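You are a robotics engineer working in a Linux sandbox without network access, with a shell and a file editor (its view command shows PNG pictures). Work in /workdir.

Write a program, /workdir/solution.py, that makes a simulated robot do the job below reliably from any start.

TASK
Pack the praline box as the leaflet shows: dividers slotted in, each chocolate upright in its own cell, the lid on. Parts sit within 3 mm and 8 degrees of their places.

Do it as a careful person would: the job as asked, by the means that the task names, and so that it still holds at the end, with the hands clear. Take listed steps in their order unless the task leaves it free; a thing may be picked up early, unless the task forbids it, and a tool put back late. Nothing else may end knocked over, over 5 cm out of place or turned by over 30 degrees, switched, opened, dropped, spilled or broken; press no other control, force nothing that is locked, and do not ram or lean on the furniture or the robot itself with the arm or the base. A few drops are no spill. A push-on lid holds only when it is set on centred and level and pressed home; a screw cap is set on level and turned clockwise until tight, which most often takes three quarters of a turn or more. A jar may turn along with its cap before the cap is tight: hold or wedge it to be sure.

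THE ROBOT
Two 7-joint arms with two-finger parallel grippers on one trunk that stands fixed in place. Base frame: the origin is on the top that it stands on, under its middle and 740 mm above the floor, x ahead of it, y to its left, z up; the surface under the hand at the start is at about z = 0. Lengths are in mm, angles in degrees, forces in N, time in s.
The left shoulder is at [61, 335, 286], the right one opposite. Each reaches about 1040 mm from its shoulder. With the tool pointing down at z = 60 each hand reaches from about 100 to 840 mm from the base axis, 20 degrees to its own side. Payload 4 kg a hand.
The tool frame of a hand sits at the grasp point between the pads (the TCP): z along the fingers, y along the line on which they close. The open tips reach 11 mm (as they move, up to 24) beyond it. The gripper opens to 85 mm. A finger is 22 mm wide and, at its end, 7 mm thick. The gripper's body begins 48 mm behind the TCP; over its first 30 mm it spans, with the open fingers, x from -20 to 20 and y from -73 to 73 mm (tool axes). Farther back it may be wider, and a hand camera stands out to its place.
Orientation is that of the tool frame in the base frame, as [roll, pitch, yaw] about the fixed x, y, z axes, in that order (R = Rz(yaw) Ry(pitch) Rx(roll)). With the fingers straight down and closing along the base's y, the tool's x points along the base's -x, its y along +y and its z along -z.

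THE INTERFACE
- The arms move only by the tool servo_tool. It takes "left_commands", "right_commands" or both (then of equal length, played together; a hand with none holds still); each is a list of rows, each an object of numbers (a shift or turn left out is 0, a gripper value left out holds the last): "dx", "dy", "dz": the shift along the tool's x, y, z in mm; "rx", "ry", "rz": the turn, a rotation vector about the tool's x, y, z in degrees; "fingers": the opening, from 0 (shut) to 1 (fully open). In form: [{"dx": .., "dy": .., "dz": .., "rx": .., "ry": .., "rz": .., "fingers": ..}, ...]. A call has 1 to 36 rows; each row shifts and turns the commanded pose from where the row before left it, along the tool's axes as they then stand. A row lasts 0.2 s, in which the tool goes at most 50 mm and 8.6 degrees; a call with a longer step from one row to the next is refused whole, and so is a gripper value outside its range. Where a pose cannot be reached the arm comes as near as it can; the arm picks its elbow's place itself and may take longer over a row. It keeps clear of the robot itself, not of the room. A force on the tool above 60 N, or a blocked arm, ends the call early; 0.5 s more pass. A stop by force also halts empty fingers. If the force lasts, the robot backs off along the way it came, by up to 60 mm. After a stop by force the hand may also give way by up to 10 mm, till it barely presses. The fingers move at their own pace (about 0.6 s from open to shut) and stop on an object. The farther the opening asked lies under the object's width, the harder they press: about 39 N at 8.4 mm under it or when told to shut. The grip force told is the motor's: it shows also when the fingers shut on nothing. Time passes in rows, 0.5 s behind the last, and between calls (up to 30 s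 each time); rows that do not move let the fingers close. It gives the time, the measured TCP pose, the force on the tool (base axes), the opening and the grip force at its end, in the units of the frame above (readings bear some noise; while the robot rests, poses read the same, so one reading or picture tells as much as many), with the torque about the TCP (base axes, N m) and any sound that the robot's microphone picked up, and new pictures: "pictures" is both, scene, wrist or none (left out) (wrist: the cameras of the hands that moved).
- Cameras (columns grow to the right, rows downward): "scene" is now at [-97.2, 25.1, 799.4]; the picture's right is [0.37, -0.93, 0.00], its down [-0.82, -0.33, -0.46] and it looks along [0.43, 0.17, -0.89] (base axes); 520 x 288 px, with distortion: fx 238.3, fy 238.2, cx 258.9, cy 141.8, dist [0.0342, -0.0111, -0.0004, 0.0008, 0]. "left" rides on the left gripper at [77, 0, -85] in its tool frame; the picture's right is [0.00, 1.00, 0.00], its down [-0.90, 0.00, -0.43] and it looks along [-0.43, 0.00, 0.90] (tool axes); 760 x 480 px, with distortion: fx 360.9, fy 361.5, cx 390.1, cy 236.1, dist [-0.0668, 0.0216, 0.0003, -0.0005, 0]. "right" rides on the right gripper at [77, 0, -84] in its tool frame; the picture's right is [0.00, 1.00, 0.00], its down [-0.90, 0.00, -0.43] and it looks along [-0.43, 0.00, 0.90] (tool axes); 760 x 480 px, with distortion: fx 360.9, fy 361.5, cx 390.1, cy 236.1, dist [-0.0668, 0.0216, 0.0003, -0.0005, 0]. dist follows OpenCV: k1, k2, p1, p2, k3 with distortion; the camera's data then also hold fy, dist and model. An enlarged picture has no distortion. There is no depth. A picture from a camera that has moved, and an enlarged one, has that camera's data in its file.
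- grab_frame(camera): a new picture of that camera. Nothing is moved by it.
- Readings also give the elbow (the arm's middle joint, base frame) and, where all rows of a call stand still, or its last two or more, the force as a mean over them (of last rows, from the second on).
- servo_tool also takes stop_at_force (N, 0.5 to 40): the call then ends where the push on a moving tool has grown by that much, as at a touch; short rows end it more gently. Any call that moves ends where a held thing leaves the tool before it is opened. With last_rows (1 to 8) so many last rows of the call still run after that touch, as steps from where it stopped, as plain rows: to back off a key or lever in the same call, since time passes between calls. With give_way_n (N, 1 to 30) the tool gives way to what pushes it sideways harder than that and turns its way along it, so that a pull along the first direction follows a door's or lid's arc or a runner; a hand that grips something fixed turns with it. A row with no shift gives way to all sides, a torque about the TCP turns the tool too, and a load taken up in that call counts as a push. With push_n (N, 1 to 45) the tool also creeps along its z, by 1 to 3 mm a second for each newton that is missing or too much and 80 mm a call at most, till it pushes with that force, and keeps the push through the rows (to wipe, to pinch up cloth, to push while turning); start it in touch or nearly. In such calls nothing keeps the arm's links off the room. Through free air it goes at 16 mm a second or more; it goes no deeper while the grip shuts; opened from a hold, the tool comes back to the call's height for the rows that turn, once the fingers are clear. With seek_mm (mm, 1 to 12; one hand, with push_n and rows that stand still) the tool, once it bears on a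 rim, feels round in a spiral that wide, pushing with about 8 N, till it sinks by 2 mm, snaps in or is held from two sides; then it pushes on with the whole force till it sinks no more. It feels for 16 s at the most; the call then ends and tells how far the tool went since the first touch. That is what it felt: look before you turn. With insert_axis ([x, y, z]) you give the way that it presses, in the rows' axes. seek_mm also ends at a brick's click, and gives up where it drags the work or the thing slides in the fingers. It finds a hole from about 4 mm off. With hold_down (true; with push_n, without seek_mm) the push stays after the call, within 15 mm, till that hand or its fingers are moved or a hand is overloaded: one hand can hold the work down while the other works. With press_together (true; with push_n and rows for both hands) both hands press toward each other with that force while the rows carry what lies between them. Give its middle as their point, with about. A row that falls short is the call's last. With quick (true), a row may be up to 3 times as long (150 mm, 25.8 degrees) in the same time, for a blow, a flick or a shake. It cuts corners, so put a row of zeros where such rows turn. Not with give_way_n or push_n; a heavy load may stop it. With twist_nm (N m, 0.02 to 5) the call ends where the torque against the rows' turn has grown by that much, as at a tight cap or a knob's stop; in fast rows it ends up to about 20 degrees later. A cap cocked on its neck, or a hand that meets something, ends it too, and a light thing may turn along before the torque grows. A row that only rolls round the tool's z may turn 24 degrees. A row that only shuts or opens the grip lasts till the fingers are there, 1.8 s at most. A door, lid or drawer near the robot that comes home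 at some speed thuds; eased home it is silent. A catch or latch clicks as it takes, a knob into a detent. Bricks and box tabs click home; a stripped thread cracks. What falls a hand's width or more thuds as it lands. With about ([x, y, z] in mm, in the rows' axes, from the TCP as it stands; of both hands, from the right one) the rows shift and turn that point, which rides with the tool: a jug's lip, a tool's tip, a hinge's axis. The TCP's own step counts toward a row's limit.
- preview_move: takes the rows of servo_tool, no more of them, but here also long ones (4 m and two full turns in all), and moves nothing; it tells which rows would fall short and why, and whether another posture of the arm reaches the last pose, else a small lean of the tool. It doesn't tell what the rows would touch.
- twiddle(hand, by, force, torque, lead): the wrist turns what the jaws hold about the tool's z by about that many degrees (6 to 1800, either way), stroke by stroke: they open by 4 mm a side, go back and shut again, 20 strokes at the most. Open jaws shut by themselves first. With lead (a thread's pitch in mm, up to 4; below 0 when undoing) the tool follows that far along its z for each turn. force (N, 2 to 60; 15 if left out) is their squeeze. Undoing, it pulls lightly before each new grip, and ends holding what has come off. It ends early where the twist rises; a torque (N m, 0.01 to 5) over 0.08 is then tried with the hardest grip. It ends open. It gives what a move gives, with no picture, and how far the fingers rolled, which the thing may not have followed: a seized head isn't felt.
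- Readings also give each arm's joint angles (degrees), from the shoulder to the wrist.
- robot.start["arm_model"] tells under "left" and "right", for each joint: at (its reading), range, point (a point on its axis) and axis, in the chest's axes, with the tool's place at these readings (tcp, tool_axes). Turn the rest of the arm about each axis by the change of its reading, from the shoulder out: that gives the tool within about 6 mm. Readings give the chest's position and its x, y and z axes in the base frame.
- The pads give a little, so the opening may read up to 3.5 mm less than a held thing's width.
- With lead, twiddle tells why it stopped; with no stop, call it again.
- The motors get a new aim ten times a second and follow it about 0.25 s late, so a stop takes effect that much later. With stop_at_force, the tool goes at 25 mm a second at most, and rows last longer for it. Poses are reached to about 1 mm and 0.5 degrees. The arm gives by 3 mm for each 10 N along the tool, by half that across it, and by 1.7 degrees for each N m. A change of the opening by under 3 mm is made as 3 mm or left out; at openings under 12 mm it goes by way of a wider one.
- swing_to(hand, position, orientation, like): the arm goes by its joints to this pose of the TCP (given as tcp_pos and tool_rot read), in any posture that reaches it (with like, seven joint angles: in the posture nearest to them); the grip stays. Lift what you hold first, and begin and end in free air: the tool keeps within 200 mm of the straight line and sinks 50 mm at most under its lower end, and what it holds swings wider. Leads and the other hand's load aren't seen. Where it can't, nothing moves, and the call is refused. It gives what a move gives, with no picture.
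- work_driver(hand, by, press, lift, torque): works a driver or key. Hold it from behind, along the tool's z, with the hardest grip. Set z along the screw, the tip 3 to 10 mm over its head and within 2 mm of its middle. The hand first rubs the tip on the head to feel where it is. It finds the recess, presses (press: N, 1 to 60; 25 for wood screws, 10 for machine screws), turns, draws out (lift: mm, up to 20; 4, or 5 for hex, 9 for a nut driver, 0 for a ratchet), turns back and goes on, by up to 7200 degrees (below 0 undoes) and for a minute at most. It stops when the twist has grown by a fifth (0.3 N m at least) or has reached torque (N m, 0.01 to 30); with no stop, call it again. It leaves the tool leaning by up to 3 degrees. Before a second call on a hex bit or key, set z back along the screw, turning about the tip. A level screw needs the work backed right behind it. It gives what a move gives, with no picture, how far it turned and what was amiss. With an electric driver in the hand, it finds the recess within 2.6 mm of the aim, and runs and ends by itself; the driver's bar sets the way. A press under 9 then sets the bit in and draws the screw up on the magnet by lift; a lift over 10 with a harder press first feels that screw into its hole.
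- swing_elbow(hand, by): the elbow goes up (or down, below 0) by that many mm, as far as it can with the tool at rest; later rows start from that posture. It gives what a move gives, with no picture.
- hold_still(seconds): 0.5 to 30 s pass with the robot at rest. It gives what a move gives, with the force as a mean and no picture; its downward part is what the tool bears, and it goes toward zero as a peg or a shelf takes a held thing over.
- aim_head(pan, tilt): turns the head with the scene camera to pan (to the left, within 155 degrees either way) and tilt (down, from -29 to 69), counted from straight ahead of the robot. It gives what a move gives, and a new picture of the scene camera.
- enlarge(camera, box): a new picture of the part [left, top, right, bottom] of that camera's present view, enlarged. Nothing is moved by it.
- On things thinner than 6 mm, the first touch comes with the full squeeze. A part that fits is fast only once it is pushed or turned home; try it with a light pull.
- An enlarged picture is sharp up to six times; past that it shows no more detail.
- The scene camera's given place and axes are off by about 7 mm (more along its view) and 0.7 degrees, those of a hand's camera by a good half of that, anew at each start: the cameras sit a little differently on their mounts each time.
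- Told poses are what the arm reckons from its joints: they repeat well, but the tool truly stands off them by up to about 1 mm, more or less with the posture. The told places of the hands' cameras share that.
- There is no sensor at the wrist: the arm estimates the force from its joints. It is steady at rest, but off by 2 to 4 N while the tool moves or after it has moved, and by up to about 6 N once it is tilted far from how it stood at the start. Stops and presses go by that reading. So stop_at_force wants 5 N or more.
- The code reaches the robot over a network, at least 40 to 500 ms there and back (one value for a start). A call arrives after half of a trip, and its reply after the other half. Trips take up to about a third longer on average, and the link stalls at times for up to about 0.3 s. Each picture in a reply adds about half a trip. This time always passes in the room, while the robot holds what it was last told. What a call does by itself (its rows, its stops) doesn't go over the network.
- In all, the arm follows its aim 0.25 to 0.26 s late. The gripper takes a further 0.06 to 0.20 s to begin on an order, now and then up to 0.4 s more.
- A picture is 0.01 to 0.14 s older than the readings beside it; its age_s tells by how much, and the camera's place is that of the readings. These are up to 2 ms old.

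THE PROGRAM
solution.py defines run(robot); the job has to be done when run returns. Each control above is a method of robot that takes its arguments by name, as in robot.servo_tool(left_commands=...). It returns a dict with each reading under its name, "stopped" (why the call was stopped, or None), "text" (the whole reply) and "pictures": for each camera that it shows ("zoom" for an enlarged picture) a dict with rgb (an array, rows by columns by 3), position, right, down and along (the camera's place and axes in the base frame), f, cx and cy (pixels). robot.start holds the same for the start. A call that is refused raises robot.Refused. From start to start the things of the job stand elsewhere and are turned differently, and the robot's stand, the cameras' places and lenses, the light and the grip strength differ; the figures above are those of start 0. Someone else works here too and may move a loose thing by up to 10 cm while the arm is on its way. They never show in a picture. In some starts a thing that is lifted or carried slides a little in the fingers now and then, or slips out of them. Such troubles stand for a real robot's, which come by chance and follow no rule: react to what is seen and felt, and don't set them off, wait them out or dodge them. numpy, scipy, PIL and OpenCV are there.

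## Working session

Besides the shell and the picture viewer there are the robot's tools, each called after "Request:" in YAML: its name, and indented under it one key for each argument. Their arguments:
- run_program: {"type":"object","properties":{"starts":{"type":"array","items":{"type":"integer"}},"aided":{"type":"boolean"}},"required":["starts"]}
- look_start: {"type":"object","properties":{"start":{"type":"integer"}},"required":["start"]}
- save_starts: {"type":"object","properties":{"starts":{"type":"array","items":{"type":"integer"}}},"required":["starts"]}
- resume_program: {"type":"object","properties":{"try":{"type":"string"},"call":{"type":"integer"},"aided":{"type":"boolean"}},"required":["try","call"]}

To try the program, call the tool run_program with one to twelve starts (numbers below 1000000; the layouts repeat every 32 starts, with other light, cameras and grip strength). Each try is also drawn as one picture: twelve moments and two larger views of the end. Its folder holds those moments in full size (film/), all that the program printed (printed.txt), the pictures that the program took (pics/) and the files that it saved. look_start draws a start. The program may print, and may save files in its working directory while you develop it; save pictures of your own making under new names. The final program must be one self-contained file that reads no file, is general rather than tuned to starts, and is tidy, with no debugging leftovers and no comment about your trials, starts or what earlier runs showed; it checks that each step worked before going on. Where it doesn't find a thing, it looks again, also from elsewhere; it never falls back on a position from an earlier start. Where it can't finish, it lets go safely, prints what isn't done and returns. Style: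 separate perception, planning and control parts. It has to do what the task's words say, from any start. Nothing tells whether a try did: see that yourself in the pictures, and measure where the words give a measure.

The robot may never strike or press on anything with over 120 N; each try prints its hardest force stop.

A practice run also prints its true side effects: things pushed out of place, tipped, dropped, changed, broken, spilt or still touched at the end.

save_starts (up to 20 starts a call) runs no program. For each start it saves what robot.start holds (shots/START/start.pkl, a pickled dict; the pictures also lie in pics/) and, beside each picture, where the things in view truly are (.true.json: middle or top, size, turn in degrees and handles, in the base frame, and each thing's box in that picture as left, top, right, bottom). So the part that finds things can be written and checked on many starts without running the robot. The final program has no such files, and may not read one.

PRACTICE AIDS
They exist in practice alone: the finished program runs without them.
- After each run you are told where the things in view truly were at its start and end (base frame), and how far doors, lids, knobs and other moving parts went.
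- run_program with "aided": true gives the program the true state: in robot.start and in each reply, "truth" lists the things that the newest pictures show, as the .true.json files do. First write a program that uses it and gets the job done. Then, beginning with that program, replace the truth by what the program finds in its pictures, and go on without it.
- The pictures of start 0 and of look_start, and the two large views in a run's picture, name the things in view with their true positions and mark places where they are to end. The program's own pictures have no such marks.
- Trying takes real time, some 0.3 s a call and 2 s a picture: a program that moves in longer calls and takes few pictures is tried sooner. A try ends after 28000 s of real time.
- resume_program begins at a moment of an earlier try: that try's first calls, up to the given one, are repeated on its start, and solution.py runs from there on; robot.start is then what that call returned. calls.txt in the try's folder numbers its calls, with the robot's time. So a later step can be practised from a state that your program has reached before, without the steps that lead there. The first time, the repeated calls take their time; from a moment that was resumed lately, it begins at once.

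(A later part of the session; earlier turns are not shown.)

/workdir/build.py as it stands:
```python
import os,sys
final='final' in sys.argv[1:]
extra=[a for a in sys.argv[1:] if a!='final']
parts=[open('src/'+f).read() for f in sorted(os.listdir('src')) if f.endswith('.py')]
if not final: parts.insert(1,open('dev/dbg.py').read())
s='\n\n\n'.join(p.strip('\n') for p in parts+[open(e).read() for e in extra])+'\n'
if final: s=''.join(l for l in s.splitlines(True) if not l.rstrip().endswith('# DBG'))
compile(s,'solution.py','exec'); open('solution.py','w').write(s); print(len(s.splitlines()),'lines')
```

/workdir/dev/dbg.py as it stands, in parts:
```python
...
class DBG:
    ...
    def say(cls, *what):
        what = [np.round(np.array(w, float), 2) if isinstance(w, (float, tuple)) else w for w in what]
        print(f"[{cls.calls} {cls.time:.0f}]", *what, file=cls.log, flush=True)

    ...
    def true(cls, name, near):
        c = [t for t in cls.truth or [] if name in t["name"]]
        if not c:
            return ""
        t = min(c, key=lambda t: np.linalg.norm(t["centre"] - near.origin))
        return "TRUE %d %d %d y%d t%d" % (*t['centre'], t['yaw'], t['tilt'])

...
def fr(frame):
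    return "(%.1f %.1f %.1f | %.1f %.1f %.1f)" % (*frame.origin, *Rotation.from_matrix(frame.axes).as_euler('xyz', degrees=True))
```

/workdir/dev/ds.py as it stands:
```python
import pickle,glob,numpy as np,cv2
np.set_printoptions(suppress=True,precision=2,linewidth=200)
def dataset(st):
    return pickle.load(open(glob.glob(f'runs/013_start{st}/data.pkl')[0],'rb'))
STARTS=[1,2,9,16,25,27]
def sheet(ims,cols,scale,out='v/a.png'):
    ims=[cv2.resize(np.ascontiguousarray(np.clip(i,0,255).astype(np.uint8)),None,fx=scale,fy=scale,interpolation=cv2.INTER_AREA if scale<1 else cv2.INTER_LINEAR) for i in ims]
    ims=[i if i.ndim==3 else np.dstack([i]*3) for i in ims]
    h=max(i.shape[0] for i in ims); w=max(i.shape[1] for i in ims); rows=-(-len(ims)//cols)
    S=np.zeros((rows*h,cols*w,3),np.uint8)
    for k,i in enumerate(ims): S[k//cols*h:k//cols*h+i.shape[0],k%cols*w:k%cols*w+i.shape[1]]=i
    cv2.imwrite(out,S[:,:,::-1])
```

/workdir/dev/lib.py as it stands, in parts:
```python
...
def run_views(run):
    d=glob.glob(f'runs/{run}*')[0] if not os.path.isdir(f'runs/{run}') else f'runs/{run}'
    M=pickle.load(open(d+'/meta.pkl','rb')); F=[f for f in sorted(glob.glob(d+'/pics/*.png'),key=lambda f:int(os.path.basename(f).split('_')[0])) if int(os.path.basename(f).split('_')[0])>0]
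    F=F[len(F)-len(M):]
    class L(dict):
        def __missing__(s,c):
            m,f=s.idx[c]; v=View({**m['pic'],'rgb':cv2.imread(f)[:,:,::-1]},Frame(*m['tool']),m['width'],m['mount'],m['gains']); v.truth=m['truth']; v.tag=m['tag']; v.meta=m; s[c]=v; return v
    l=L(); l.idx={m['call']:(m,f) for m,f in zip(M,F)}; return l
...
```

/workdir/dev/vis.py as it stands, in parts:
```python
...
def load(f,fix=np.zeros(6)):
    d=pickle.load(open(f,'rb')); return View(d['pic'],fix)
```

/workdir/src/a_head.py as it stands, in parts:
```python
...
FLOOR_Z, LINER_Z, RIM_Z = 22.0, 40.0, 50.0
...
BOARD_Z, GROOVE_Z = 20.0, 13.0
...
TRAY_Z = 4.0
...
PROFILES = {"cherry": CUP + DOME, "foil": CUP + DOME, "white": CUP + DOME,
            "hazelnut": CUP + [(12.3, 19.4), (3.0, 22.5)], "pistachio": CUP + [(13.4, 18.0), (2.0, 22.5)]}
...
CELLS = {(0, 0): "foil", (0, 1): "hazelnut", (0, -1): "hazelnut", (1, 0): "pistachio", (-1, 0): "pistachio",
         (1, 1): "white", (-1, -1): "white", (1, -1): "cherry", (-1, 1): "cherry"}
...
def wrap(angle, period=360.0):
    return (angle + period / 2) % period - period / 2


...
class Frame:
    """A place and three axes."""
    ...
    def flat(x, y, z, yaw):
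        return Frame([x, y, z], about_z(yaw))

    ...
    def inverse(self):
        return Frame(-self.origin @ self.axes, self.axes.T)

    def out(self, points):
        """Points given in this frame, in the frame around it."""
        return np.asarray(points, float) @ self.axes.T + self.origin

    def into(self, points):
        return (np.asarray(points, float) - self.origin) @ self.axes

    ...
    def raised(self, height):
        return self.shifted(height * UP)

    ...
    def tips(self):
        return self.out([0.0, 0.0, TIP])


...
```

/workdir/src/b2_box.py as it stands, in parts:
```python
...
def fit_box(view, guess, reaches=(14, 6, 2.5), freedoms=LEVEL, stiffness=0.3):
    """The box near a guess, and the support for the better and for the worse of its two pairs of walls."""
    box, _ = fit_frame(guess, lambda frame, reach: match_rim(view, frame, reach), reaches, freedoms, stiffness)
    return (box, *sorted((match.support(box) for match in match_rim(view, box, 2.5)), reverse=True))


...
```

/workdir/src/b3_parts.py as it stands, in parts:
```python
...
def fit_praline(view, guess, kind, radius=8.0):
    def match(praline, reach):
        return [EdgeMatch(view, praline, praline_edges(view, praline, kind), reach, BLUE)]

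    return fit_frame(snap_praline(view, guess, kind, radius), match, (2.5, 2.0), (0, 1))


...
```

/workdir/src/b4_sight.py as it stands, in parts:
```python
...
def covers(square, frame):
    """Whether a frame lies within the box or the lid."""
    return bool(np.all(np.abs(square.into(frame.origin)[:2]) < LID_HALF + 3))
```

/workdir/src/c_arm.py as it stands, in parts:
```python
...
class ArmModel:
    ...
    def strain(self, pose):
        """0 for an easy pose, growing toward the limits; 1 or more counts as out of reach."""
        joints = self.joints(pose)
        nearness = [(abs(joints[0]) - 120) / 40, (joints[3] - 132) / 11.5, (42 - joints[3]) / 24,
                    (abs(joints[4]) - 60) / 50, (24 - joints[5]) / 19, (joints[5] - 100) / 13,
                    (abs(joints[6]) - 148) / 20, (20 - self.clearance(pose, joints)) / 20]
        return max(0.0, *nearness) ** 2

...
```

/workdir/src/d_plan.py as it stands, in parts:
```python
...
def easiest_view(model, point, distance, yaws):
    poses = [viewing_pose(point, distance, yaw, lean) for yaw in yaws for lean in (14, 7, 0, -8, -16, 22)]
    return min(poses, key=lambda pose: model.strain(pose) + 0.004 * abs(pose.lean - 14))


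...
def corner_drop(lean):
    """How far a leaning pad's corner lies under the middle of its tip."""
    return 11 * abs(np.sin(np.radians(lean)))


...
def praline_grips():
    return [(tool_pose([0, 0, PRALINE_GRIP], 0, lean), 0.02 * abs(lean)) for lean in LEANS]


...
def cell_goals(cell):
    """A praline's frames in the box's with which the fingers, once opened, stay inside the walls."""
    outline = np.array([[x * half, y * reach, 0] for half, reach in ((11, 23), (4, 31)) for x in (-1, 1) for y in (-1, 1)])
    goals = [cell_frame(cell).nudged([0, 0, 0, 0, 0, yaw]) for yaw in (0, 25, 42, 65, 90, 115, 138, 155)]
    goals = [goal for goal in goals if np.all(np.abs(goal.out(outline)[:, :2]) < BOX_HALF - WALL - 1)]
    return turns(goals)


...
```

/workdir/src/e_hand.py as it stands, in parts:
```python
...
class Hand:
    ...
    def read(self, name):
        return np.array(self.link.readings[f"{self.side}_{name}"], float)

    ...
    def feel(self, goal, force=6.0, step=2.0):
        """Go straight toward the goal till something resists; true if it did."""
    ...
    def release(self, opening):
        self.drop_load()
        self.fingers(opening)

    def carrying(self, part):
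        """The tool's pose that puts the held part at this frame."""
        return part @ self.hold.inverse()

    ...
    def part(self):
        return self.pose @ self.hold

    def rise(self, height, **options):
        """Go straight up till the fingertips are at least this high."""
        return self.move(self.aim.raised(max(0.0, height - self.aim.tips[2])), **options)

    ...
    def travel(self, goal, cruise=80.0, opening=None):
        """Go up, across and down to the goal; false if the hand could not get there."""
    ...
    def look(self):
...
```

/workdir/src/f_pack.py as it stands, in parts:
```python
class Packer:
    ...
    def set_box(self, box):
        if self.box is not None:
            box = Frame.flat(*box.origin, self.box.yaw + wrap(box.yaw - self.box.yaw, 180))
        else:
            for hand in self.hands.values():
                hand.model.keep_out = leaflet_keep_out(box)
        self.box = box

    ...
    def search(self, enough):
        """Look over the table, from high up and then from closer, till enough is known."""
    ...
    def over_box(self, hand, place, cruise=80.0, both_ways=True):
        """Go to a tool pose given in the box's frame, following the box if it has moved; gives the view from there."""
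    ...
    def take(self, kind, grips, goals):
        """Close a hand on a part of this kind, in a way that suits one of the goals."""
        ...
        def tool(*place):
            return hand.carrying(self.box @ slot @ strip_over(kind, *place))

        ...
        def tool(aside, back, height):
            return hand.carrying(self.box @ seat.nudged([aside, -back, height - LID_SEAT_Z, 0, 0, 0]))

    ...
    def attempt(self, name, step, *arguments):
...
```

```bash
cd /workdir; ls runs | tail -20; cat dev/show.sh; cat dev/lib.py; ls runs/016_start15; sed -n 30,75p runs/016_start15/log.txt | cut -c1-170
```

```text
013_start25
013_start27
013_start9
014_start1
014_start18
014_start7
015_start1
015_start18
015_start2
015_start7
016_start10
016_start11
016_start13
016_start14
016_start15
016_start16
016_start3
016_start5
016_start6
016_start8
#!/bin/bash
# usage: show.sh RUN pattern...
r=$1; shift
for d in runs/${r}_start*; do echo "== $d"; grep -E "$1" $d/log.txt | cut -c1-${2:-150}; done
exec(open('dev/ds.py').read())
import os
class DBG:
    say=staticmethod(lambda *a: print(*[np.round(x,2) if isinstance(x,float) else x for x in a]))
for f in sorted(os.listdir('src')):
    if f[0] in 'abc': exec(open(f'src/{f}').read())
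CAL=pickle.load(open('dev/cal.pkl','rb'))
def views(st,tags=None):
    D,T=dataset(st)
    for d in D:
        if tags is None or d['tag'] in tags:
            v=View(d['pic'],Frame(*d['tool']),d['width'],*CAL[st,d['side']]); v.truth=d['truth']; v.tag=d['tag']; v.st=st; yield v
exec(open('src/d_plan.py').read())
def run_views(run):
    d=glob.glob(f'runs/{run}*')[0] if not os.path.isdir(f'runs/{run}') else f'runs/{run}'
    M=pickle.load(open(d+'/meta.pkl','rb')); F=[f for f in sorted(glob.glob(d+'/pics/*.png'),key=lambda f:int(os.path.basename(f).split('_')[0])) if int(os.path.basename(f).split('_')[0])>0]
    F=F[len(F)-len(M):]
    class L(dict):
        def __missing__(s,c):
            m,f=s.idx[c]; v=View({**m['pic'],'rgb':cv2.imread(f)[:,:,::-1]},Frame(*m['tool']),m['width'],m['mount'],m['gains']); v.truth=m['truth']; v.tag=m['tag']; v.meta=m; s[c]=v; return v
    l=L(); l.idx={m['call']:(m,f) for m,f in zip(M,F)}; return l
def true_frame(v,name,near=None,dz=0):
    c=[t for t in v.truth if name in t['name']]; near=v.tool.tips if near is None else near
    t=min(c,key=lambda t:np.linalg.norm(t['centre']-near)); return Frame.flat(*t['centre'],t['yaw']).raised(dz)
def draw(v,frame,matches,im=None):
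    im=v.rgb.clip(0,255).astype(np.uint8).copy() if im is None else im
    for m in matches:
        for q,p,ok in zip(v.project(frame.out(m.points)),m.pixels,m.found):
            if np.abs(q).max()>2000: continue
            cv2.circle(im,tuple(int(round(a)) for a in q),0,(0,80,255),-1)
            if ok: cv2.circle(im,tuple(int(round(a)) for a in p),0,(255,0,0),-1)
    return im
calls.txt
film
film.png
log.txt
meta.pkl
pics
printed.txt
solution.py
[75 126]   box (0.9 0.7 0.0 | 0.0 0.0 -0.0) 1.0 0.84 TRUE 324 -216 34 y-90 t0
[78 130]   part (218.4 65.0 13.0 | 0.0 0.0 92.1) TRUE 217 65 22 y-88 t0
[81 135]   grip 2.4 22.0 (-0.5 0.5 32.6 | -179.8 0.1 -0.0) [-3.4 -1.9 -1. ]
[85 141]   box (0.1 -0.2 0.0 | 0.0 0.0 -0.0) 0.95 0.89 TRUE 324 -216 34 y-90 t0
[85 141]    ends 1.31 0.81 0.72
[85 141]   held (1.3 -0.0 -0.0 | 0.0 0.0 -0.4) 0.36 2.4 TRUE 314 -201 73 y180 t1
[88 144]   box (1.6 0.3 0.0 | 0.0 0.0 0.1) 0.92 0.87 TRUE 326 -216 34 y-90 t0
[88 144]    ends -0.43 -0.9 0.89
[88 144]   held (-0.4 0.2 0.0 | 0.0 0.0 0.1) 0.34 2.4 TRUE 325 -191 53 y-180 t1
[88 144]   in along -1.08 lat 0.54 0.49 z 44.3 pitch -0.00 [ 0.1 -0.6 -0.9]
[90 148]   down along -0.13 lat 0.65 0.59 z 22.0 pitch -0.10 [-2.2 -1.9 -0.9]
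[93 150] END short TRUE 326 -191 31 y180 t0 TRUE 326 -215 34 y-90 t0
[93 150] plan short right 0.11 [ 0.    0.   10.26] -87.66 -5.0 0.0
[96 154]   box (0.2 0.3 0.0 | 0.0 0.0 -0.2) 1.0 1.0 TRUE 326 -215 34 y-90 t0
[98 159] lag right [1.81 0.29] []
[100 160]   part (251.2 65.7 13.0 | 0.0 0.0 -87.9) TRUE 250 66 22 y-88 t0
[101 161] lag right [1.73 0.32] []
[104 166]   grip 2.4 21.6 (2.4 -0.3 32.1 | 180.0 4.9 -0.1) [-2.9 -0.9  0.1]
[108 172]   box (0.1 0.1 0.0 | 0.0 0.0 0.1) 0.97 0.95 TRUE 326 -215 34 y-90 t0
[108 172]    ends 0.0 0.41 0.77
[108 172]   held (0.0 -0.7 0.0 | 0.0 0.0 -0.6) -0.27 2.4 TRUE 314 -230 73 y-1 t0
[111 176]   box (0.3 0.0 0.0 | 0.0 0.0 0.0) 0.98 0.77 TRUE 326 -215 34 y-90 t0
[111 176]    ends None -0.44 0.88
[111 176]   held: not seen TRUE 326 -239 54 y0 t0
[111 176]   in along 0.04 lat 0.12 -0.30 z 44.8 pitch -0.10 [-1.2  0.3 -3.2]
[113 180]   down along 0.50 lat 0.22 -0.20 z 22.3 pitch 0.00 [-1.8  1.8 -1.3]
[116 182] END short TRUE 327 -239 31 y0 t0 TRUE 326 -215 34 y-90 t0
[116 182] plan foil right 0.05 [ 0.  0. 13.] 0.0 0.0 155.0
[119 188]   box (0.5 -0.4 0.0 | 0.0 0.0 0.1) 1.0 1.0 TRUE 326 -215 34 y-90 t0
[121 194] lag right [21.93  6.81] ['right hand out of reach, approached as far as the arm can']
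[122 196] SHORT right [22.46  6.81] None [-175.3  -65.2  -89.4  107.6  -65.7   83.3  108.4] [-42.06  31.01   0.   109.36   0.    39.63  42.06]
[126 204]   part (361.4 -603.8 4.0 | 0.0 0.0 0.0) TRUE 361 -603 16 y81 t0
[129 209]   grip 25.6 17.6 (-0.2 0.4 35.9 | -179.9 0.1 0.0) [-2.3  0.3 -1.8]
[130 209]   held (0.3 -0.3 0.0 | 0.0 0.0 0.0) 0.88 25.6 TRUE 361 -603 16 y81 t0
[132 214]   box (-0.1 1.8 0.0 | 0.0 0.0 0.1) 0.8 0.54 TRUE 326 -215 34 y-90 t0
[132 214]   over 25.2 (328.0 -215.3 59.1 | -0.2 0.0 155.1) TRUE 326 -217 70 y-127 t0
[133 217]   down False (-0.0 0.1 7.2 | -0.2 -0.1 -0.1) 25.2 [-1.6  0.4 -1.3]
[135 220] lag right [1.73 0.31] []
[139 224]   box (0.5 -1.0 0.0 | 0.0 0.0 -0.1) 1.0 1.0 TRUE 326 -215 34 y-90 t0
[139 224] END foil [0. 0.] [ 0.32 -0.45  0.  ] 1.0 foil TRUE [ 0. -1.  0.] t0
[139 224] plan hazelnut right 0.01 [ 0.  0. 13.] -120.0 0.0 42.0
[141 228]   box (-0.4 -0.1 0.0 | 0.0 0.0 -0.0) 0.98 0.98 TRUE 326 -215 34 y-90 t0
[143 233]   part (347.4 -523.9 4.0 | 0.0 0.0 -120.0) TRUE 346 -524 16 y41 t0
[146 238]   grip 26.8 14.8 (-0.4 1.0 37.1 | -179.9 0.1 0.0) [ 1.8 -0.4  0.9]
[147 238]   held (0.2 0.9 0.0 | 0.0 0.0 0.0) 0.92 26.8 TRUE 347 -525 16 y42 t0
[150 245]   box (0.2 0.8 0.0 | 0.0 0.0 0.0) 0.8 0.65 TRUE 326 -215 34 y-90 t0
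```

```bash
cd /workdir; for r in 015_start18 015_start1 015_start2 016_start3 016_start5 016_start11 016_start15 016_start16 016_start14; do echo == $r; awk '/plan (foil|hazel|pist|white|cherry)/{side=$5; gy=$NF; lean=$(NF-1)} /  down (True|False) \(/{d=$5" "$6" "$7} /END (foil|hazel|pist|white|cherry)/{ $1="";$2="";$3=""; print side, "lean",lean,"yaw",gy,"down",d,"|",$0}' runs/$r/log.txt | sed 's/  */ /g'; done
```

```text
== 015_start18
right lean 0.0 yaw 0.0 down (1.3 0.6 5.5 | foil [0. 0.] [1.46 0.6 0. ] 1.0 foil TRUE 327 35 34 y54 t0 [326.89 34.4 22. ]
right lean 0.0 yaw 42.0 down (-0.5 -0.4 5.4 | hazelnut [0. 1.] [2. 0.18 0. ] 0.98 hazelnut TRUE 328 83 34 y-10 t0 [326.45 83.25 22. ]
right lean 0.0 yaw 42.0 down (0.1 -0.6 6.3 | hazelnut [ 0. -1.] [ 1.4 -0.01 0. ] 0.79 hazelnut TRUE 327 -14 34 y-4 t0 [326.65 -14.12 22. ]
left lean 0.0 yaw 0.0 down (0.1 -0.0 5.9 | pistachio [1. 0.] [ 1.48 -0.09 0. ] 0.9 pistachio TRUE 372 34 34 y-65 t0 [370.07 35.06 22. ]
left lean 5.0 yaw 180.0 down (-0.8 0.4 6.2 | pistachio [-1. 0.] [ 0.96 -0.26 0. ] 0.98 pistachio TRUE 282 34 34 y174 t0 [281.22 35.5 22. ]
left lean 0.0 yaw 42.0 down (-0.4 -0.6 5.6 | white [1. 1.] [ 0.5 -0.5 0. ] 0.88 white TRUE 371 82 34 y177 t0 [370.72 83.78 22. ]
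left lean 0.0 yaw 42.0 down (0.0 0.1 5.3 | white [-1. -1.] [0.02 0.57 0. ] 0.9 white TRUE 281 -14 34 y20 t0 [281.4 -13.35 22. ]
left lean 0.0 yaw 42.0 down (-0.3 -0.1 5.1 | cherry [ 1. -1.] [0.74 0.07 0. ] 0.96 cherry TRUE 371 -14 34 y-100 t0 [370.5 -13.26 22. ]
left lean 0.0 yaw 42.0 down (-0.8 0.3 5.7 | cherry [-1. 1.] [0.41 0.57 0. ] 0.94 cherry TRUE 282 83 34 y-63 t0 [281.88 83.82 22. ]
== 015_start1
right lean 0.0 yaw 0.0 down (-0.4 0.3 5.0 | foil [0. 0.] [2.64 1.1 0. ] 0.98 foil TRUE 276 233 34 y20 t0 [275.03 232.36 22. ]
right lean 0.0 yaw 42.0 down (-0.1 -0.1 3.5 | hazelnut [0. 1.] [ 0.04 -0.12 0. ] 0.79 hazelnut TRUE 276 281 34 y87 t0 [276.75 282.15 22. ]
right lean 0.0 yaw 42.0 down (-0.2 0.2 6.4 | hazelnut [ 0. -1.] [0.91 0.23 0. ] 0.88 hazelnut TRUE 277 185 34 y166 t0 [277.18 185.05 22. ]
right lean -10.0 yaw 180.0 down (-0.1 0.2 7.9 | pistachio [1. 0.] [0.79 0.59 0. ] 0.73 pistachio TRUE 321 234 34 y110 t0 [321.66 233.68 22. ]
right lean -20.0 yaw 0.0 down (-0.4 0.8 9.0 | pistachio [-1. 0.] [1.43 1.79 0. ] 0.77 pistachio TRUE 233 235 34 y139 t0 [232.86 234. 22. ]
right lean -5.0 yaw -42.0 down (0.0 0.6 7.1 | white [1. 1.] [0.39 1.12 0. ] 0.48 white TRUE 321 283 34 y-68 t0 [322.49 282.72 22. ]
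right lean -10.0 yaw 42.0 down (-0.3 -0.1 7.7 | white [-1. -1.] [1.39 0.88 0. ] 0.85 white TRUE 234 186 34 y148 t0 [233.46 185.57 22. ]
right lean 0.0 yaw 42.0 down (-0.3 0.0 6.0 | cherry [ 1. -1.] [-0.21 0.27 0. ] 0.92 cherry TRUE 320 186 34 y-33 t0 [322.19 186.07 22. ]
right lean 0.0 yaw 42.0 down (-0.0 0.0 6.4 | cherry [-1. 1.] [1.61 0.47 0. ] 0.98 cherry TRUE 233 283 34 y-76 t0 [233.24 282.89 22. ]
== 015_start2
== 016_start3
left lean -10.0 yaw -25.0 down (-0.1 -0.5 7.4 | foil [0. 0.] [ 0.09 -1.97 0. ] 0.67 foil TRUE [ 1. -2. 0.] t0
right lean 0.0 yaw 42.0 down (-1.0 -0.3 5.7 | hazelnut [0. 1.] [ 0.99 -0.77 0. ] 0.85 hazelnut TRUE [ 0. -1.4 0. ] t0
right lean 0.0 yaw 42.0 down (-0.2 -0.4 5.8 | hazelnut [ 0. -1.] [ 0.14 -0.29 0. ] 0.85 hazelnut TRUE [0. 0.4 0. ] t0
left lean -5.0 yaw -42.0 down (-0.3 0.0 6.1 | pistachio [1. 0.] [ 0.72 -0.12 0. ] 0.52 pistachio TRUE [ 1.6 -1. 0. ] t0
left lean -20.0 yaw -42.0 down (0.9 0.4 9.5 | pistachio [-1. 0.] [ 1.16 -0.43 0. ] 0.46 pistachio TRUE [ 3.4 -2. 0. ] t0
left lean -5.0 yaw -42.0 down (0.8 0.1 13.8 | white [1. 1.] [0.54 0.13 0. ] 0.46 white TRUE [ 1.6 -0.4 0. ] t0
left lean -15.0 yaw -42.0 down (-0.8 0.3 7.4 | white [-1. -1.] [0.16 2.27 0. ] 0.4 white TRUE [1.4 0.4 0. ] t0
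left lean 0.0 yaw 42.0 down (-0.6 1.2 5.5 | cherry [ 1. -1.] [0.29 0.93 0. ] 0.62 cherry TRUE [0.6 1.4 0. ] t0
right lean 0.0 yaw 42.0 down (1.1 -0.7 6.4 | cherry [-1. 1.] [1.25 1.84 0. ] 0.73 cherry TRUE [1.4 1.6 0. ] t0
== 016_start5
right lean 0.0 yaw 155.0 down (-0.5 -1.2 8.1 | foil [0. 0.] [1.37 0.07 0. ] 0.94 foil TRUE [1. 0. 0.] t0
right lean 0.0 yaw 42.0 down (0.1 -0.8 5.4 | hazelnut [0. 1.] [ 1.59 -1.21 0. ] 0.65 hazelnut TRUE [ 2. -0.4 0. ] t0
right lean -5.0 yaw 42.0 down (-0.5 -0.5 6.5 | hazelnut [ 0. -1.] [ 0.32 -2.05 0. ] 0.67 hazelnut TRUE [ 1. -1.6 0. ] t0
right lean 0.0 yaw 0.0 down (0.2 -0.8 6.2 | pistachio [1. 0.] [ 1.14 -1.14 0. ] 0.65 pistachio TRUE [ 2.6 -1. 0. ] t0
right lean -10.0 yaw 25.0 down (0.1 -0.6 7.6 | pistachio [-1. 0.] [ 0.61 -0.8 0. ] 0.65 pistachio TRUE [ 1.4 -1. 0. ] t0
right lean -5.0 yaw 42.0 down (0.1 0.3 7.2 | white [1. 1.] [ 1.48 -0.8 0. ] 0.62 white TRUE [ 2.6 -0.4 0. ] t0
right lean -10.0 yaw 42.0 down (1.2 -0.4 8.6 | white [-1. -1.] [0.23 1.08 0. ] 0.52 white TRUE [1.4 1.4 0. ] t0
right lean -10.0 yaw 138.0 down (0.5 -0.2 8.0 | cherry [ 1. -1.] [0.31 0.69 0. ] 0.98 cherry TRUE [0.6 0.4 0. ] t0
right lean -20.0 yaw 42.0 down (-0.0 0.7 10.0 | cherry [-1. 1.] [ 0.77 -0.87 0. ] 0.81 cherry TRUE [ 1.4 -0.4 0. ] t0
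== 016_start11
right lean 0.0 yaw 155.0 down (-0.2 0.3 5.0 | foil [0. 0.] [-1.71 -1.91 0. ] 0.98 foil TRUE [-2. -1. 0.] t0
right lean 0.0 yaw 42.0 down (-0.2 -0.2 6.1 | hazelnut [0. 1.] [ 0.48 -0.09 0. ] 0.62 hazelnut TRUE [1. 0.6 0. ] t0
right lean -5.0 yaw 42.0 down (0.8 -0.1 7.5 | hazelnut [ 0. -1.] [2.13 1.73 0. ] 0.65 hazelnut TRUE [3. 2.4 0. ] t0
right lean 0.0 yaw 0.0 down (0.1 0.7 5.3 | pistachio [1. 0.] [1.38 0.51 0. ] 0.65 pistachio TRUE [1.6 0. 0. ] t0
right lean -10.0 yaw 25.0 down (0.1 -0.7 6.7 | pistachio [-1. 0.] [1.19 0.52 0. ] 0.56 pistachio TRUE [1.4 1. 0. ] t0
right lean 0.0 yaw 42.0 down (-0.4 -0.2 4.4 | white [1. 1.] [ 0.52 -1.55 0. ] 0.62 white TRUE [ 0.6 -0.4 0. ] t0
right lean -10.0 yaw 42.0 down (-0.3 -0.3 7.5 | white [-1. -1.] [-0.46 -2.86 0. ] 0.54 white TRUE [ 0.4 -1.6 0. ] t0
right lean -5.0 yaw 42.0 down (1.1 0.4 6.1 | cherry [ 1. -1.] [0.78 1.64 0. ] 0.69 cherry TRUE [1.6 1.4 0. ] t0
right lean -15.0 yaw 42.0 down (0.1 0.1 8.9 | cherry [-1. 1.] [1.47 1.93 0. ] 0.81 cherry TRUE [1.4 1.6 0. ] t0
== 016_start15
right lean 0.0 yaw 155.0 down (-0.0 0.1 7.2 | foil [0. 0.] [ 0.32 -0.45 0. ] 1.0 foil TRUE [ 0. -1. 0.] t0
right lean 0.0 yaw 42.0 down (-0.6 -0.6 5.0 | hazelnut [0. 1.] [ 2.11 -0.11 0. ] 0.5 hazelnut TRUE [ 3. -0.4 0. ] t0
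right lean -5.0 yaw 42.0 down (-0.4 -0.9 6.9 | hazelnut [ 0. -1.] [ 0.92 -0.73 0. ] 0.6 hazelnut TRUE [ 2. -0.6 0. ] t0
right lean 0.0 yaw 0.0 down (1.8 0.0 6.1 | pistachio [1. 0.] [ 2.83 -0.22 0. ] 0.52 pistachio TRUE [3.6 0. 0. ] t0
right lean -10.0 yaw 25.0 down (0.6 -0.9 6.9 | pistachio [-1. 0.] [ 1.73 -0.87 0. ] 0.52 pistachio TRUE [ 2.4 -1. 0. ] t0
right lean 0.0 yaw 42.0 down (0.7 -1.1 5.8 | white [1. 1.] [ 3.21 -0.92 0. ] 0.52 white TRUE [ 3.6 -0.4 0. ] t0
right lean -10.0 yaw 42.0 down (-0.0 -0.9 8.4 | white [-1. -1.] [2.84 0.13 0. ] 0.56 white TRUE [3.4 1.4 0. ] t0
right lean -10.0 yaw 42.0 down (0.5 -0.3 8.9 | cherry [ 1. -1.] [3.13 1.8 0. ] 0.67 cherry TRUE [2.6 2.4 0. ] t0
right lean -20.0 yaw 42.0 down (-0.2 -0.2 9.7 | cherry [-1. 1.] [0.35 0.15 0. ] 0.83 cherry TRUE [1.4 1.6 0. ] t0
== 016_start16
right lean -5.0 yaw 0.0 down (0.7 0.4 7.4 | foil [0. 0.] [1.08 2.04 0. ] 0.67 foil TRUE [2. 2. 0.] t0
right lean 0.0 yaw 42.0 down (0.2 0.0 5.5 | hazelnut [0. 1.] [0.68 1.47 0. ] 0.69 hazelnut TRUE [1. 1.6 0. ] t0
right lean -5.0 yaw 42.0 down (0.3 0.7 7.4 | hazelnut [ 0. -1.] [0.27 1.07 0. ] 0.73 hazelnut TRUE [1. 1.4 0. ] t0
right lean 0.0 yaw 0.0 down (0.7 0.3 5.4 | pistachio [1. 0.] [1.62 0.27 0. ] 0.58 pistachio TRUE [2.6 0. 0. ] t0
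right lean -10.0 yaw 25.0 down (-0.9 0.4 7.8 | pistachio [-1. 0.] [ 0.37 -0.09 0. ] 0.67 pistachio TRUE [0.4 0. 0. ] t0
right lean 0.0 yaw 42.0 down (-1.0 0.5 6.0 | white [1. 1.] [-0.69 2.82 0. ] 0.73 white TRUE [-0.4 3.6 0. ] t0
right lean -10.0 yaw 42.0 down (-0.7 0.6 7.9 | white [-1. -1.] [2.76 1.53 0. ] 0.54 white TRUE [0.4 0.4 0. ] t0
right lean -5.0 yaw 42.0 down (-0.9 0.5 6.2 | cherry [ 1. -1.] [ 2.62 -0.41 0. ] 0.5 cherry TRUE [1.6 0.4 0. ] t0
right lean -15.0 yaw 42.0 down (-0.2 0.0 8.7 | cherry [-1. 1.] [ 5.02 -0.28 0. ] 0.67 cherry TRUE [4.4 0.6 0. ] t0
== 016_start14
right lean 0.0 yaw 0.0 down (-0.1 -0.0 5.0 | foil [0. 0.] [ 1.97 -0.5 0. ] 1.0 foil TRUE [2. 0. 0.] t0
right lean 0.0 yaw 42.0 down (-0.1 0.3 6.0 | hazelnut [0. 1.] [-0.08 -0.45 0. ] 0.81 hazelnut TRUE [0. 0.6 0. ] t0
right lean -5.0 yaw 42.0 down (-0.1 -0.8 6.7 | hazelnut [ 0. -1.] [ 1.6 -0.21 0. ] 0.81 hazelnut TRUE [1. 0.4 0. ] t0
right lean -10.0 yaw 180.0 down (-0.2 1.0 8.1 | pistachio [1. 0.] [ 0.68 -0.94 0. ] 0.81 pistachio TRUE [ 0.6 -1. 0. ] t0
left lean 15.0 yaw 0.0 down (0.8 0.2 8.3 | pistachio [-1. 0.] [1.73 0.93 0. ] 0.92 pistachio TRUE [1.4 1. 0. ] t0
left lean 0.0 yaw 42.0 down (0.2 -0.6 6.5 | white [1. 1.] [1.45 1.36 0. ] 0.98 white TRUE [1.6 1.6 0. ] t0
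left lean 5.0 yaw 42.0 down (0.3 0.2 6.8 | white [-1. -1.] [0.42 0.32 0. ] 0.98 white TRUE [0.4 0.4 0. ] t0
left lean 0.0 yaw 42.0 down (-0.1 -0.3 5.7 | cherry [ 1. -1.] [1.06 0.85 0. ] 1.0 cherry TRUE [0.6 1.4 0. ] t0
left lean 0.0 yaw 42.0 down (-0.0 -0.1 6.3 | cherry [-1. 1.] [1.74 1.18 0. ] 1.0 cherry TRUE [2.4 1.6 0. ] t0
```

```bash
cd /workdir; cat dev/ds.py | head -40; cat > dev/t20.py <<'E'
exec(open('dev/lib.py').read())
V=run_views('016_start15')
print([(c,m['tag']) for c,(m,f) in V.idx.items() if 125<c<200])
ims=[]
for c in (126,130,132,139):
    ims.append(V[c].rgb.clip(0,255).astype(np.uint8))
sheet(ims,2,1)
E
python3 dev/t20.py
```

```text
import pickle,glob,numpy as np,cv2
np.set_printoptions(suppress=True,precision=2,linewidth=200)
def dataset(st):
    return pickle.load(open(glob.glob(f'runs/013_start{st}/data.pkl')[0],'rb'))
STARTS=[1,2,9,16,25,27]
def sheet(ims,cols,scale,out='v/a.png'):
    ims=[cv2.resize(np.ascontiguousarray(np.clip(i,0,255).astype(np.uint8)),None,fx=scale,fy=scale,interpolation=cv2.INTER_AREA if scale<1 else cv2.INTER_LINEAR) for i in ims]
    ims=[i if i.ndim==3 else np.dstack([i]*3) for i in ims]
    h=max(i.shape[0] for i in ims); w=max(i.shape[1] for i in ims); rows=-(-len(ims)//cols)
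    S=np.zeros((rows*h,cols*w,3),np.uint8)
    for k,i in enumerate(ims): S[k//cols*h:k//cols*h+i.shape[0],k%cols*w:k%cols*w+i.shape[1]]=i
    cv2.imwrite(out,S[:,:,::-1])
[(126, 'approach'), (130, 'place_praline'), (132, 'over_box'), (139, 'over_box'), (141, 'over_box'), (143, 'approach'), (147, 'place_praline'), (150, 'over_box'), (155, 'over_box'), (157, 'over_box'), (159, 'approach'), (163, 'place_praline'), (165, 'over_box'), (170, 'over_box'), (172, 'search'), (174, 'search'), (176, 'search'), (179, 'over_box'), (181, 'approach'), (185, 'place_praline'), (188, 'over_box'), (195, 'over_box'), (197, 'over_box'), (199, 'approach')]
```

View /workdir/v/a.png

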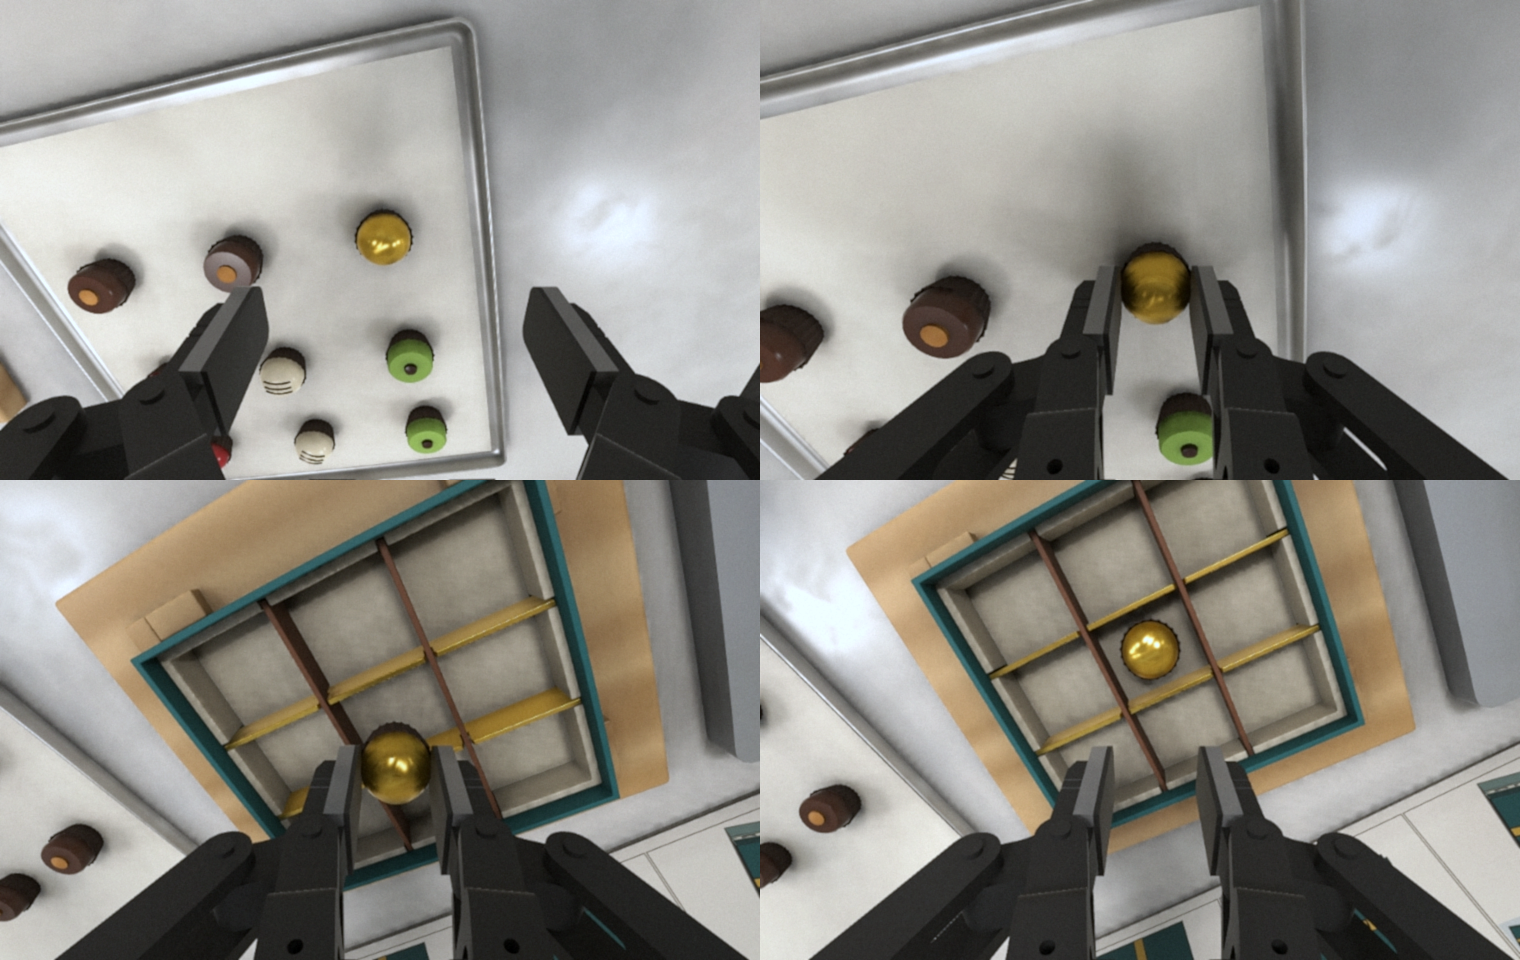

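```bash
cd /workdir; ls dev; grep -l "resume" dev/* ; cat dev/ed.py; sed -n 1,12p runs/016_start15/calls.txt | cut -c1-200; sed -n 114,120p runs/016_start15/calls.txt | cut -c1-200; cat runs/016_start15/printed.txt | cut -c1-600
```

```text
base.py
cal.pkl
dbg.py
ds.py
e1.py
e2.py
e3.py
e4.py
e5.py
e6.py
e7.py
e8.py
ed.py
fix4l.npy
lay.pkl
leafs.py
lib.py
show.sh
t1.py
t10.py
t11.py
t12.py
t13.py
t2.py
t20.py
t3.py
t4.py
t5.py
t6.py
t7.py
t8.py
t9.py
vis.py
x10.py
x11.py
x9.py
def sub(f,a,b,n=1):
    s=open(f).read(); assert s.count(a)>=1,(f,a); open(f,'w').write(s.replace(a,b) if n==0 else s.replace(a,b,n))
def between(f,a,b,new):
    s=open(f).read(); i=s.index(a); j=len(s) if b is None else s.index(b,i); open(f,'w').write(s[:i]+new+s[j:])
1 1.2 s servo_tool
2 1.9 s servo_tool
3 8.0 s swing_to
4 15.5 s swing_to
5 19.2 s servo_tool
6 19.3 s grab_frame
7 20.9 s swing_elbow
8 21.7 s servo_tool
9 21.7 s grab_frame
10 23.3 s swing_elbow
11 24.9 s servo_tool
12 24.9 s grab_frame
114 181.3 s servo_tool
115 182.1 s servo_tool
116 182.1 s grab_frame
117 183.5 s swing_elbow
118 188.4 s servo_tool
119 188.5 s grab_frame
120 189.4 s swing_elbow
white: the fingers closed on nothing
lid: it is never where it was seen
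lid: it is never where it was seen
lid: it is never where it was seen
```

```bash
cd /workdir; cat > dev/mkres.py <<'E'
"""usage: mkres.py RUN CALL -> dev/res_state.py with resumed(robot)"""
import sys,pickle,base64,re,numpy as np
run,call=sys.argv[1],int(sys.argv[2]); st=int(re.search(r'start(\d+)',run).group(1))
M=[m for m in pickle.load(open(f'runs/{run}/meta.pkl','rb')) if m['call']<=call]
try:
    S=pickle.load(open(f'runs/{run}/start.pkl','rb'))
except FileNotFoundError:
    S=pickle.load(open(f'shots/{st}/start.pkl','rb'))
state=dict(arm_model=S['arm_model'],mount={m['side']:m['mount'] for m in M},gains={m['side']:m['gains'] for m in M},side=M[-1]['side'])
T={}
for m in M:
    for t in m['truth'] or []: T[t['name']]=t
state['things']=T
open('dev/res_state.py','w').write(f'''import base64
STATE = pickle.loads(base64.b64decode({base64.b64encode(pickle.dumps(state))!r}))


def resumed(robot):
    robot.start["arm_model"] = STATE["arm_model"]
    DBG.calls = {call}
    p = Packer(robot)
    for side, hand in p.hands.items():
        hand.mount, hand.gains = STATE["mount"].get(side, np.zeros(6)), STATE["gains"].get(side)
        if hand.mount.any():
            p.calibrated.add(side)
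    p.working = STATE["side"]
    b = STATE["things"]["praline box"]
    p.set_box(Frame.flat(*b["centre"][:2], 0, wrap(b["yaw"] + 90, 180)))
    for name, t in STATE["things"].items():
        for kind in list(PROFILES) + ["long", "short", "lid"]:
            if kind in name and (kind == "lid" or not covers(p.box, Frame(t["centre"]))):
                z = TRAY_Z if kind in PROFILES else BOARD_Z if kind == "lid" else GROOVE_Z
                p.sightings.parts.append((kind, Frame.flat(*t["centre"][:2], z, t["yaw"] + (90 if kind == "lid" else 0)), 0.9))
    return p
''')
print({k:(v['centre'],v['yaw']) for k,v in T.items()})
E
python3 dev/mkres.py 016_start15 116
cat > dev/x12.py <<'E'
def place_exp(self, kind, cell):
    hand, goal = self.take(kind, praline_grips(), cell_goals(cell))
    view = hand.look()
    praline, support = fit_praline(view, hand.part, kind, 2.5)
    DBG.say("  held", fr(hand.part.inverse() @ praline), support, hand.width, DBG.true(kind, praline))
    hand.hold = view.tool.inverse() @ praline
    self.over_box(hand, hand.carrying(goal.raised(36)), 70, False)
    pose = hand.carrying(self.box @ goal)
    hit = hand.feel(pose.raised(LINER_Z + 0.9 + corner_drop(pose.lean) - pose.tips[2]), 6.0, step=3.0)
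    DBG.say("  down", hit, fr((self.box @ goal).inverse() @ hand.part), hand.width, hand.read("ft_force"))
    hand.look()
    DBG.say("X", kind, cell, goal.yaw, fr(hand.part), fr(self.box))
    hand.release(hand.width + 4.5)
    hand.look()
    hand.rise(62, step=8)
    hand.look()
    yaw = hand.aim.yaw
    for d in (0, 90, -90):
        p = easiest_view(hand.model, self.box.out(goal.origin), 170, [yaw + d])
        if hand.model.strain(p) < 1 and hand.travel(p):
            v = hand.look()
            b, s1, s2 = fit_box(v, self.box)
            praline, support = fit_praline(v, b @ goal, kind)
            DBG.say("END", d, kind, cell, (b @ goal).into(praline.origin), support, s2, fr(b), DBG.cell(kind, cell))


def run(robot):
    p = resumed(robot)
    for cell, kind in CELLS.items():
        p.attempt(kind, place_exp, p, kind, cell)
E
python3 build.py dev/res_state.py dev/x12.py
```

```text
{'long divider strip': ([349.0, -215.0, 31.0], 90.0), 'short divider strip': ([327.0, -239.0, 31.0], 0.0), 'ribboned lid': ([353.0, 70.0, 38.0], -88.0), 'cherry bonbon': ([184.0, -473.0, 16.0], -119.0), 'pistachio praline': ([213.0, -630.0, 16.0], -159.0), 'white truffle': ([267.0, -539.0, 16.0], 1.0), 'hazelnut praline': ([331.0, -446.0, 16.0], 121.0), 'foil bonbon': ([361.0, -603.0, 16.0], 81.0), 'praline box': ([326.0, -215.0, 34.0], -90.0), 'packing jig': ([326.0, -215.0, 13.0], -90.0), 'divider board': ([284.0, 67.0, 10.0], -88.0), 'praline leaflet': ([591.0, -171.0, 133.0], -85.0), 'praline tray': ([287.0, -535.0, 6.0], -79.0)}
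1491 lines
```

Request:
resume_program:
  try: "016_start15"
  call: 116
  aided: true

```text
start 15: the program ran to its end; ended at 555 s after 249 calls; force stops 0; side effects: none; picture: runs/017_start15/film.png
truly, at the start (base frame, mm): long divider strip middle [151.0, 62.0, 22.0], turned -88.0 degrees; long divider strip middle [184.0, 63.0, 22.0], turned -88.0 degrees; short divider strip middle [217.0, 65.0, 22.0], turned -88.0 degrees; short divider strip middle [250.0, 66.0, 22.0], turned -88.0 degrees; ribboned lid middle [353.0, 70.0, 38.0], turned -88.0 degrees; cherry bonbon middle [253.0, -460.0, 16.0], turned -79.0 degrees; pistachio praline middle [282.0, -618.0, 16.0], turned -39.0 degrees; white truffle middle [267.0, -539.0, 16.0], turned 1.0 degrees; hazelnut praline middle [346.0, -524.0, 16.0], turned 41.0 degrees; foil bonbon middle [361.0, -603.0, 16.0], turned 81.0 degrees; hazelnut praline middle [331.0, -446.0, 16.0], turned 121.0 degrees; white truffle middle [199.0, -552.0, 16.0], turned 161.0 degrees; pistachio praline middle [213.0, -630.0, 16.0], turned -159.0 degrees; cherry bonbon middle [184.0, -473.0, 16.0], turned -119.0 degrees; praline leaflet middle [591.0, -171.0, 133.0], turned -85.0 degrees; praline tray middle [287.0, -535.0, 6.0], turned -79.0 degrees
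truly, at the end (base frame, mm): long divider strip middle [304.0, -215.0, 31.0], turned 90.0 degrees; long divider strip middle [348.0, -215.0, 31.0], turned 90.0 degrees; short divider strip middle [326.0, -191.0, 31.0], turned 180.0 degrees; short divider strip middle [326.0, -239.0, 31.0], turned 0.0 degrees; ribboned lid middle [353.0, 70.0, 38.0], turned -88.0 degrees; white truffle middle [372.0, -167.0, 34.0], turned 103.0 degrees; foil bonbon middle [324.0, -217.0, 34.0], turned 153.0 degrees; hazelnut praline middle [328.0, -166.0, 34.0], turned -169.0 degrees; white truffle middle [283.0, -261.0, 34.0], turned -64.0 degrees; pistachio praline middle [282.0, -215.0, 34.0], turned -138.0 degrees; cherry bonbon middle [283.0, -165.0, 34.0], turned -17.0 degrees; praline box middle [326.0, -215.0, 34.0], turned -90.0 degrees; packing jig middle [326.0, -215.0, 13.0], turned -90.0 degrees; divider board middle [285.0, 67.0, 10.0], turned -88.0 degrees; praline leaflet middle [591.0, -171.0, 133.0], turned -85.0 degrees; praline tray middle [287.0, -535.0, 6.0], turned -79.0 degrees
pistachio: the fingers closed on nothing
```

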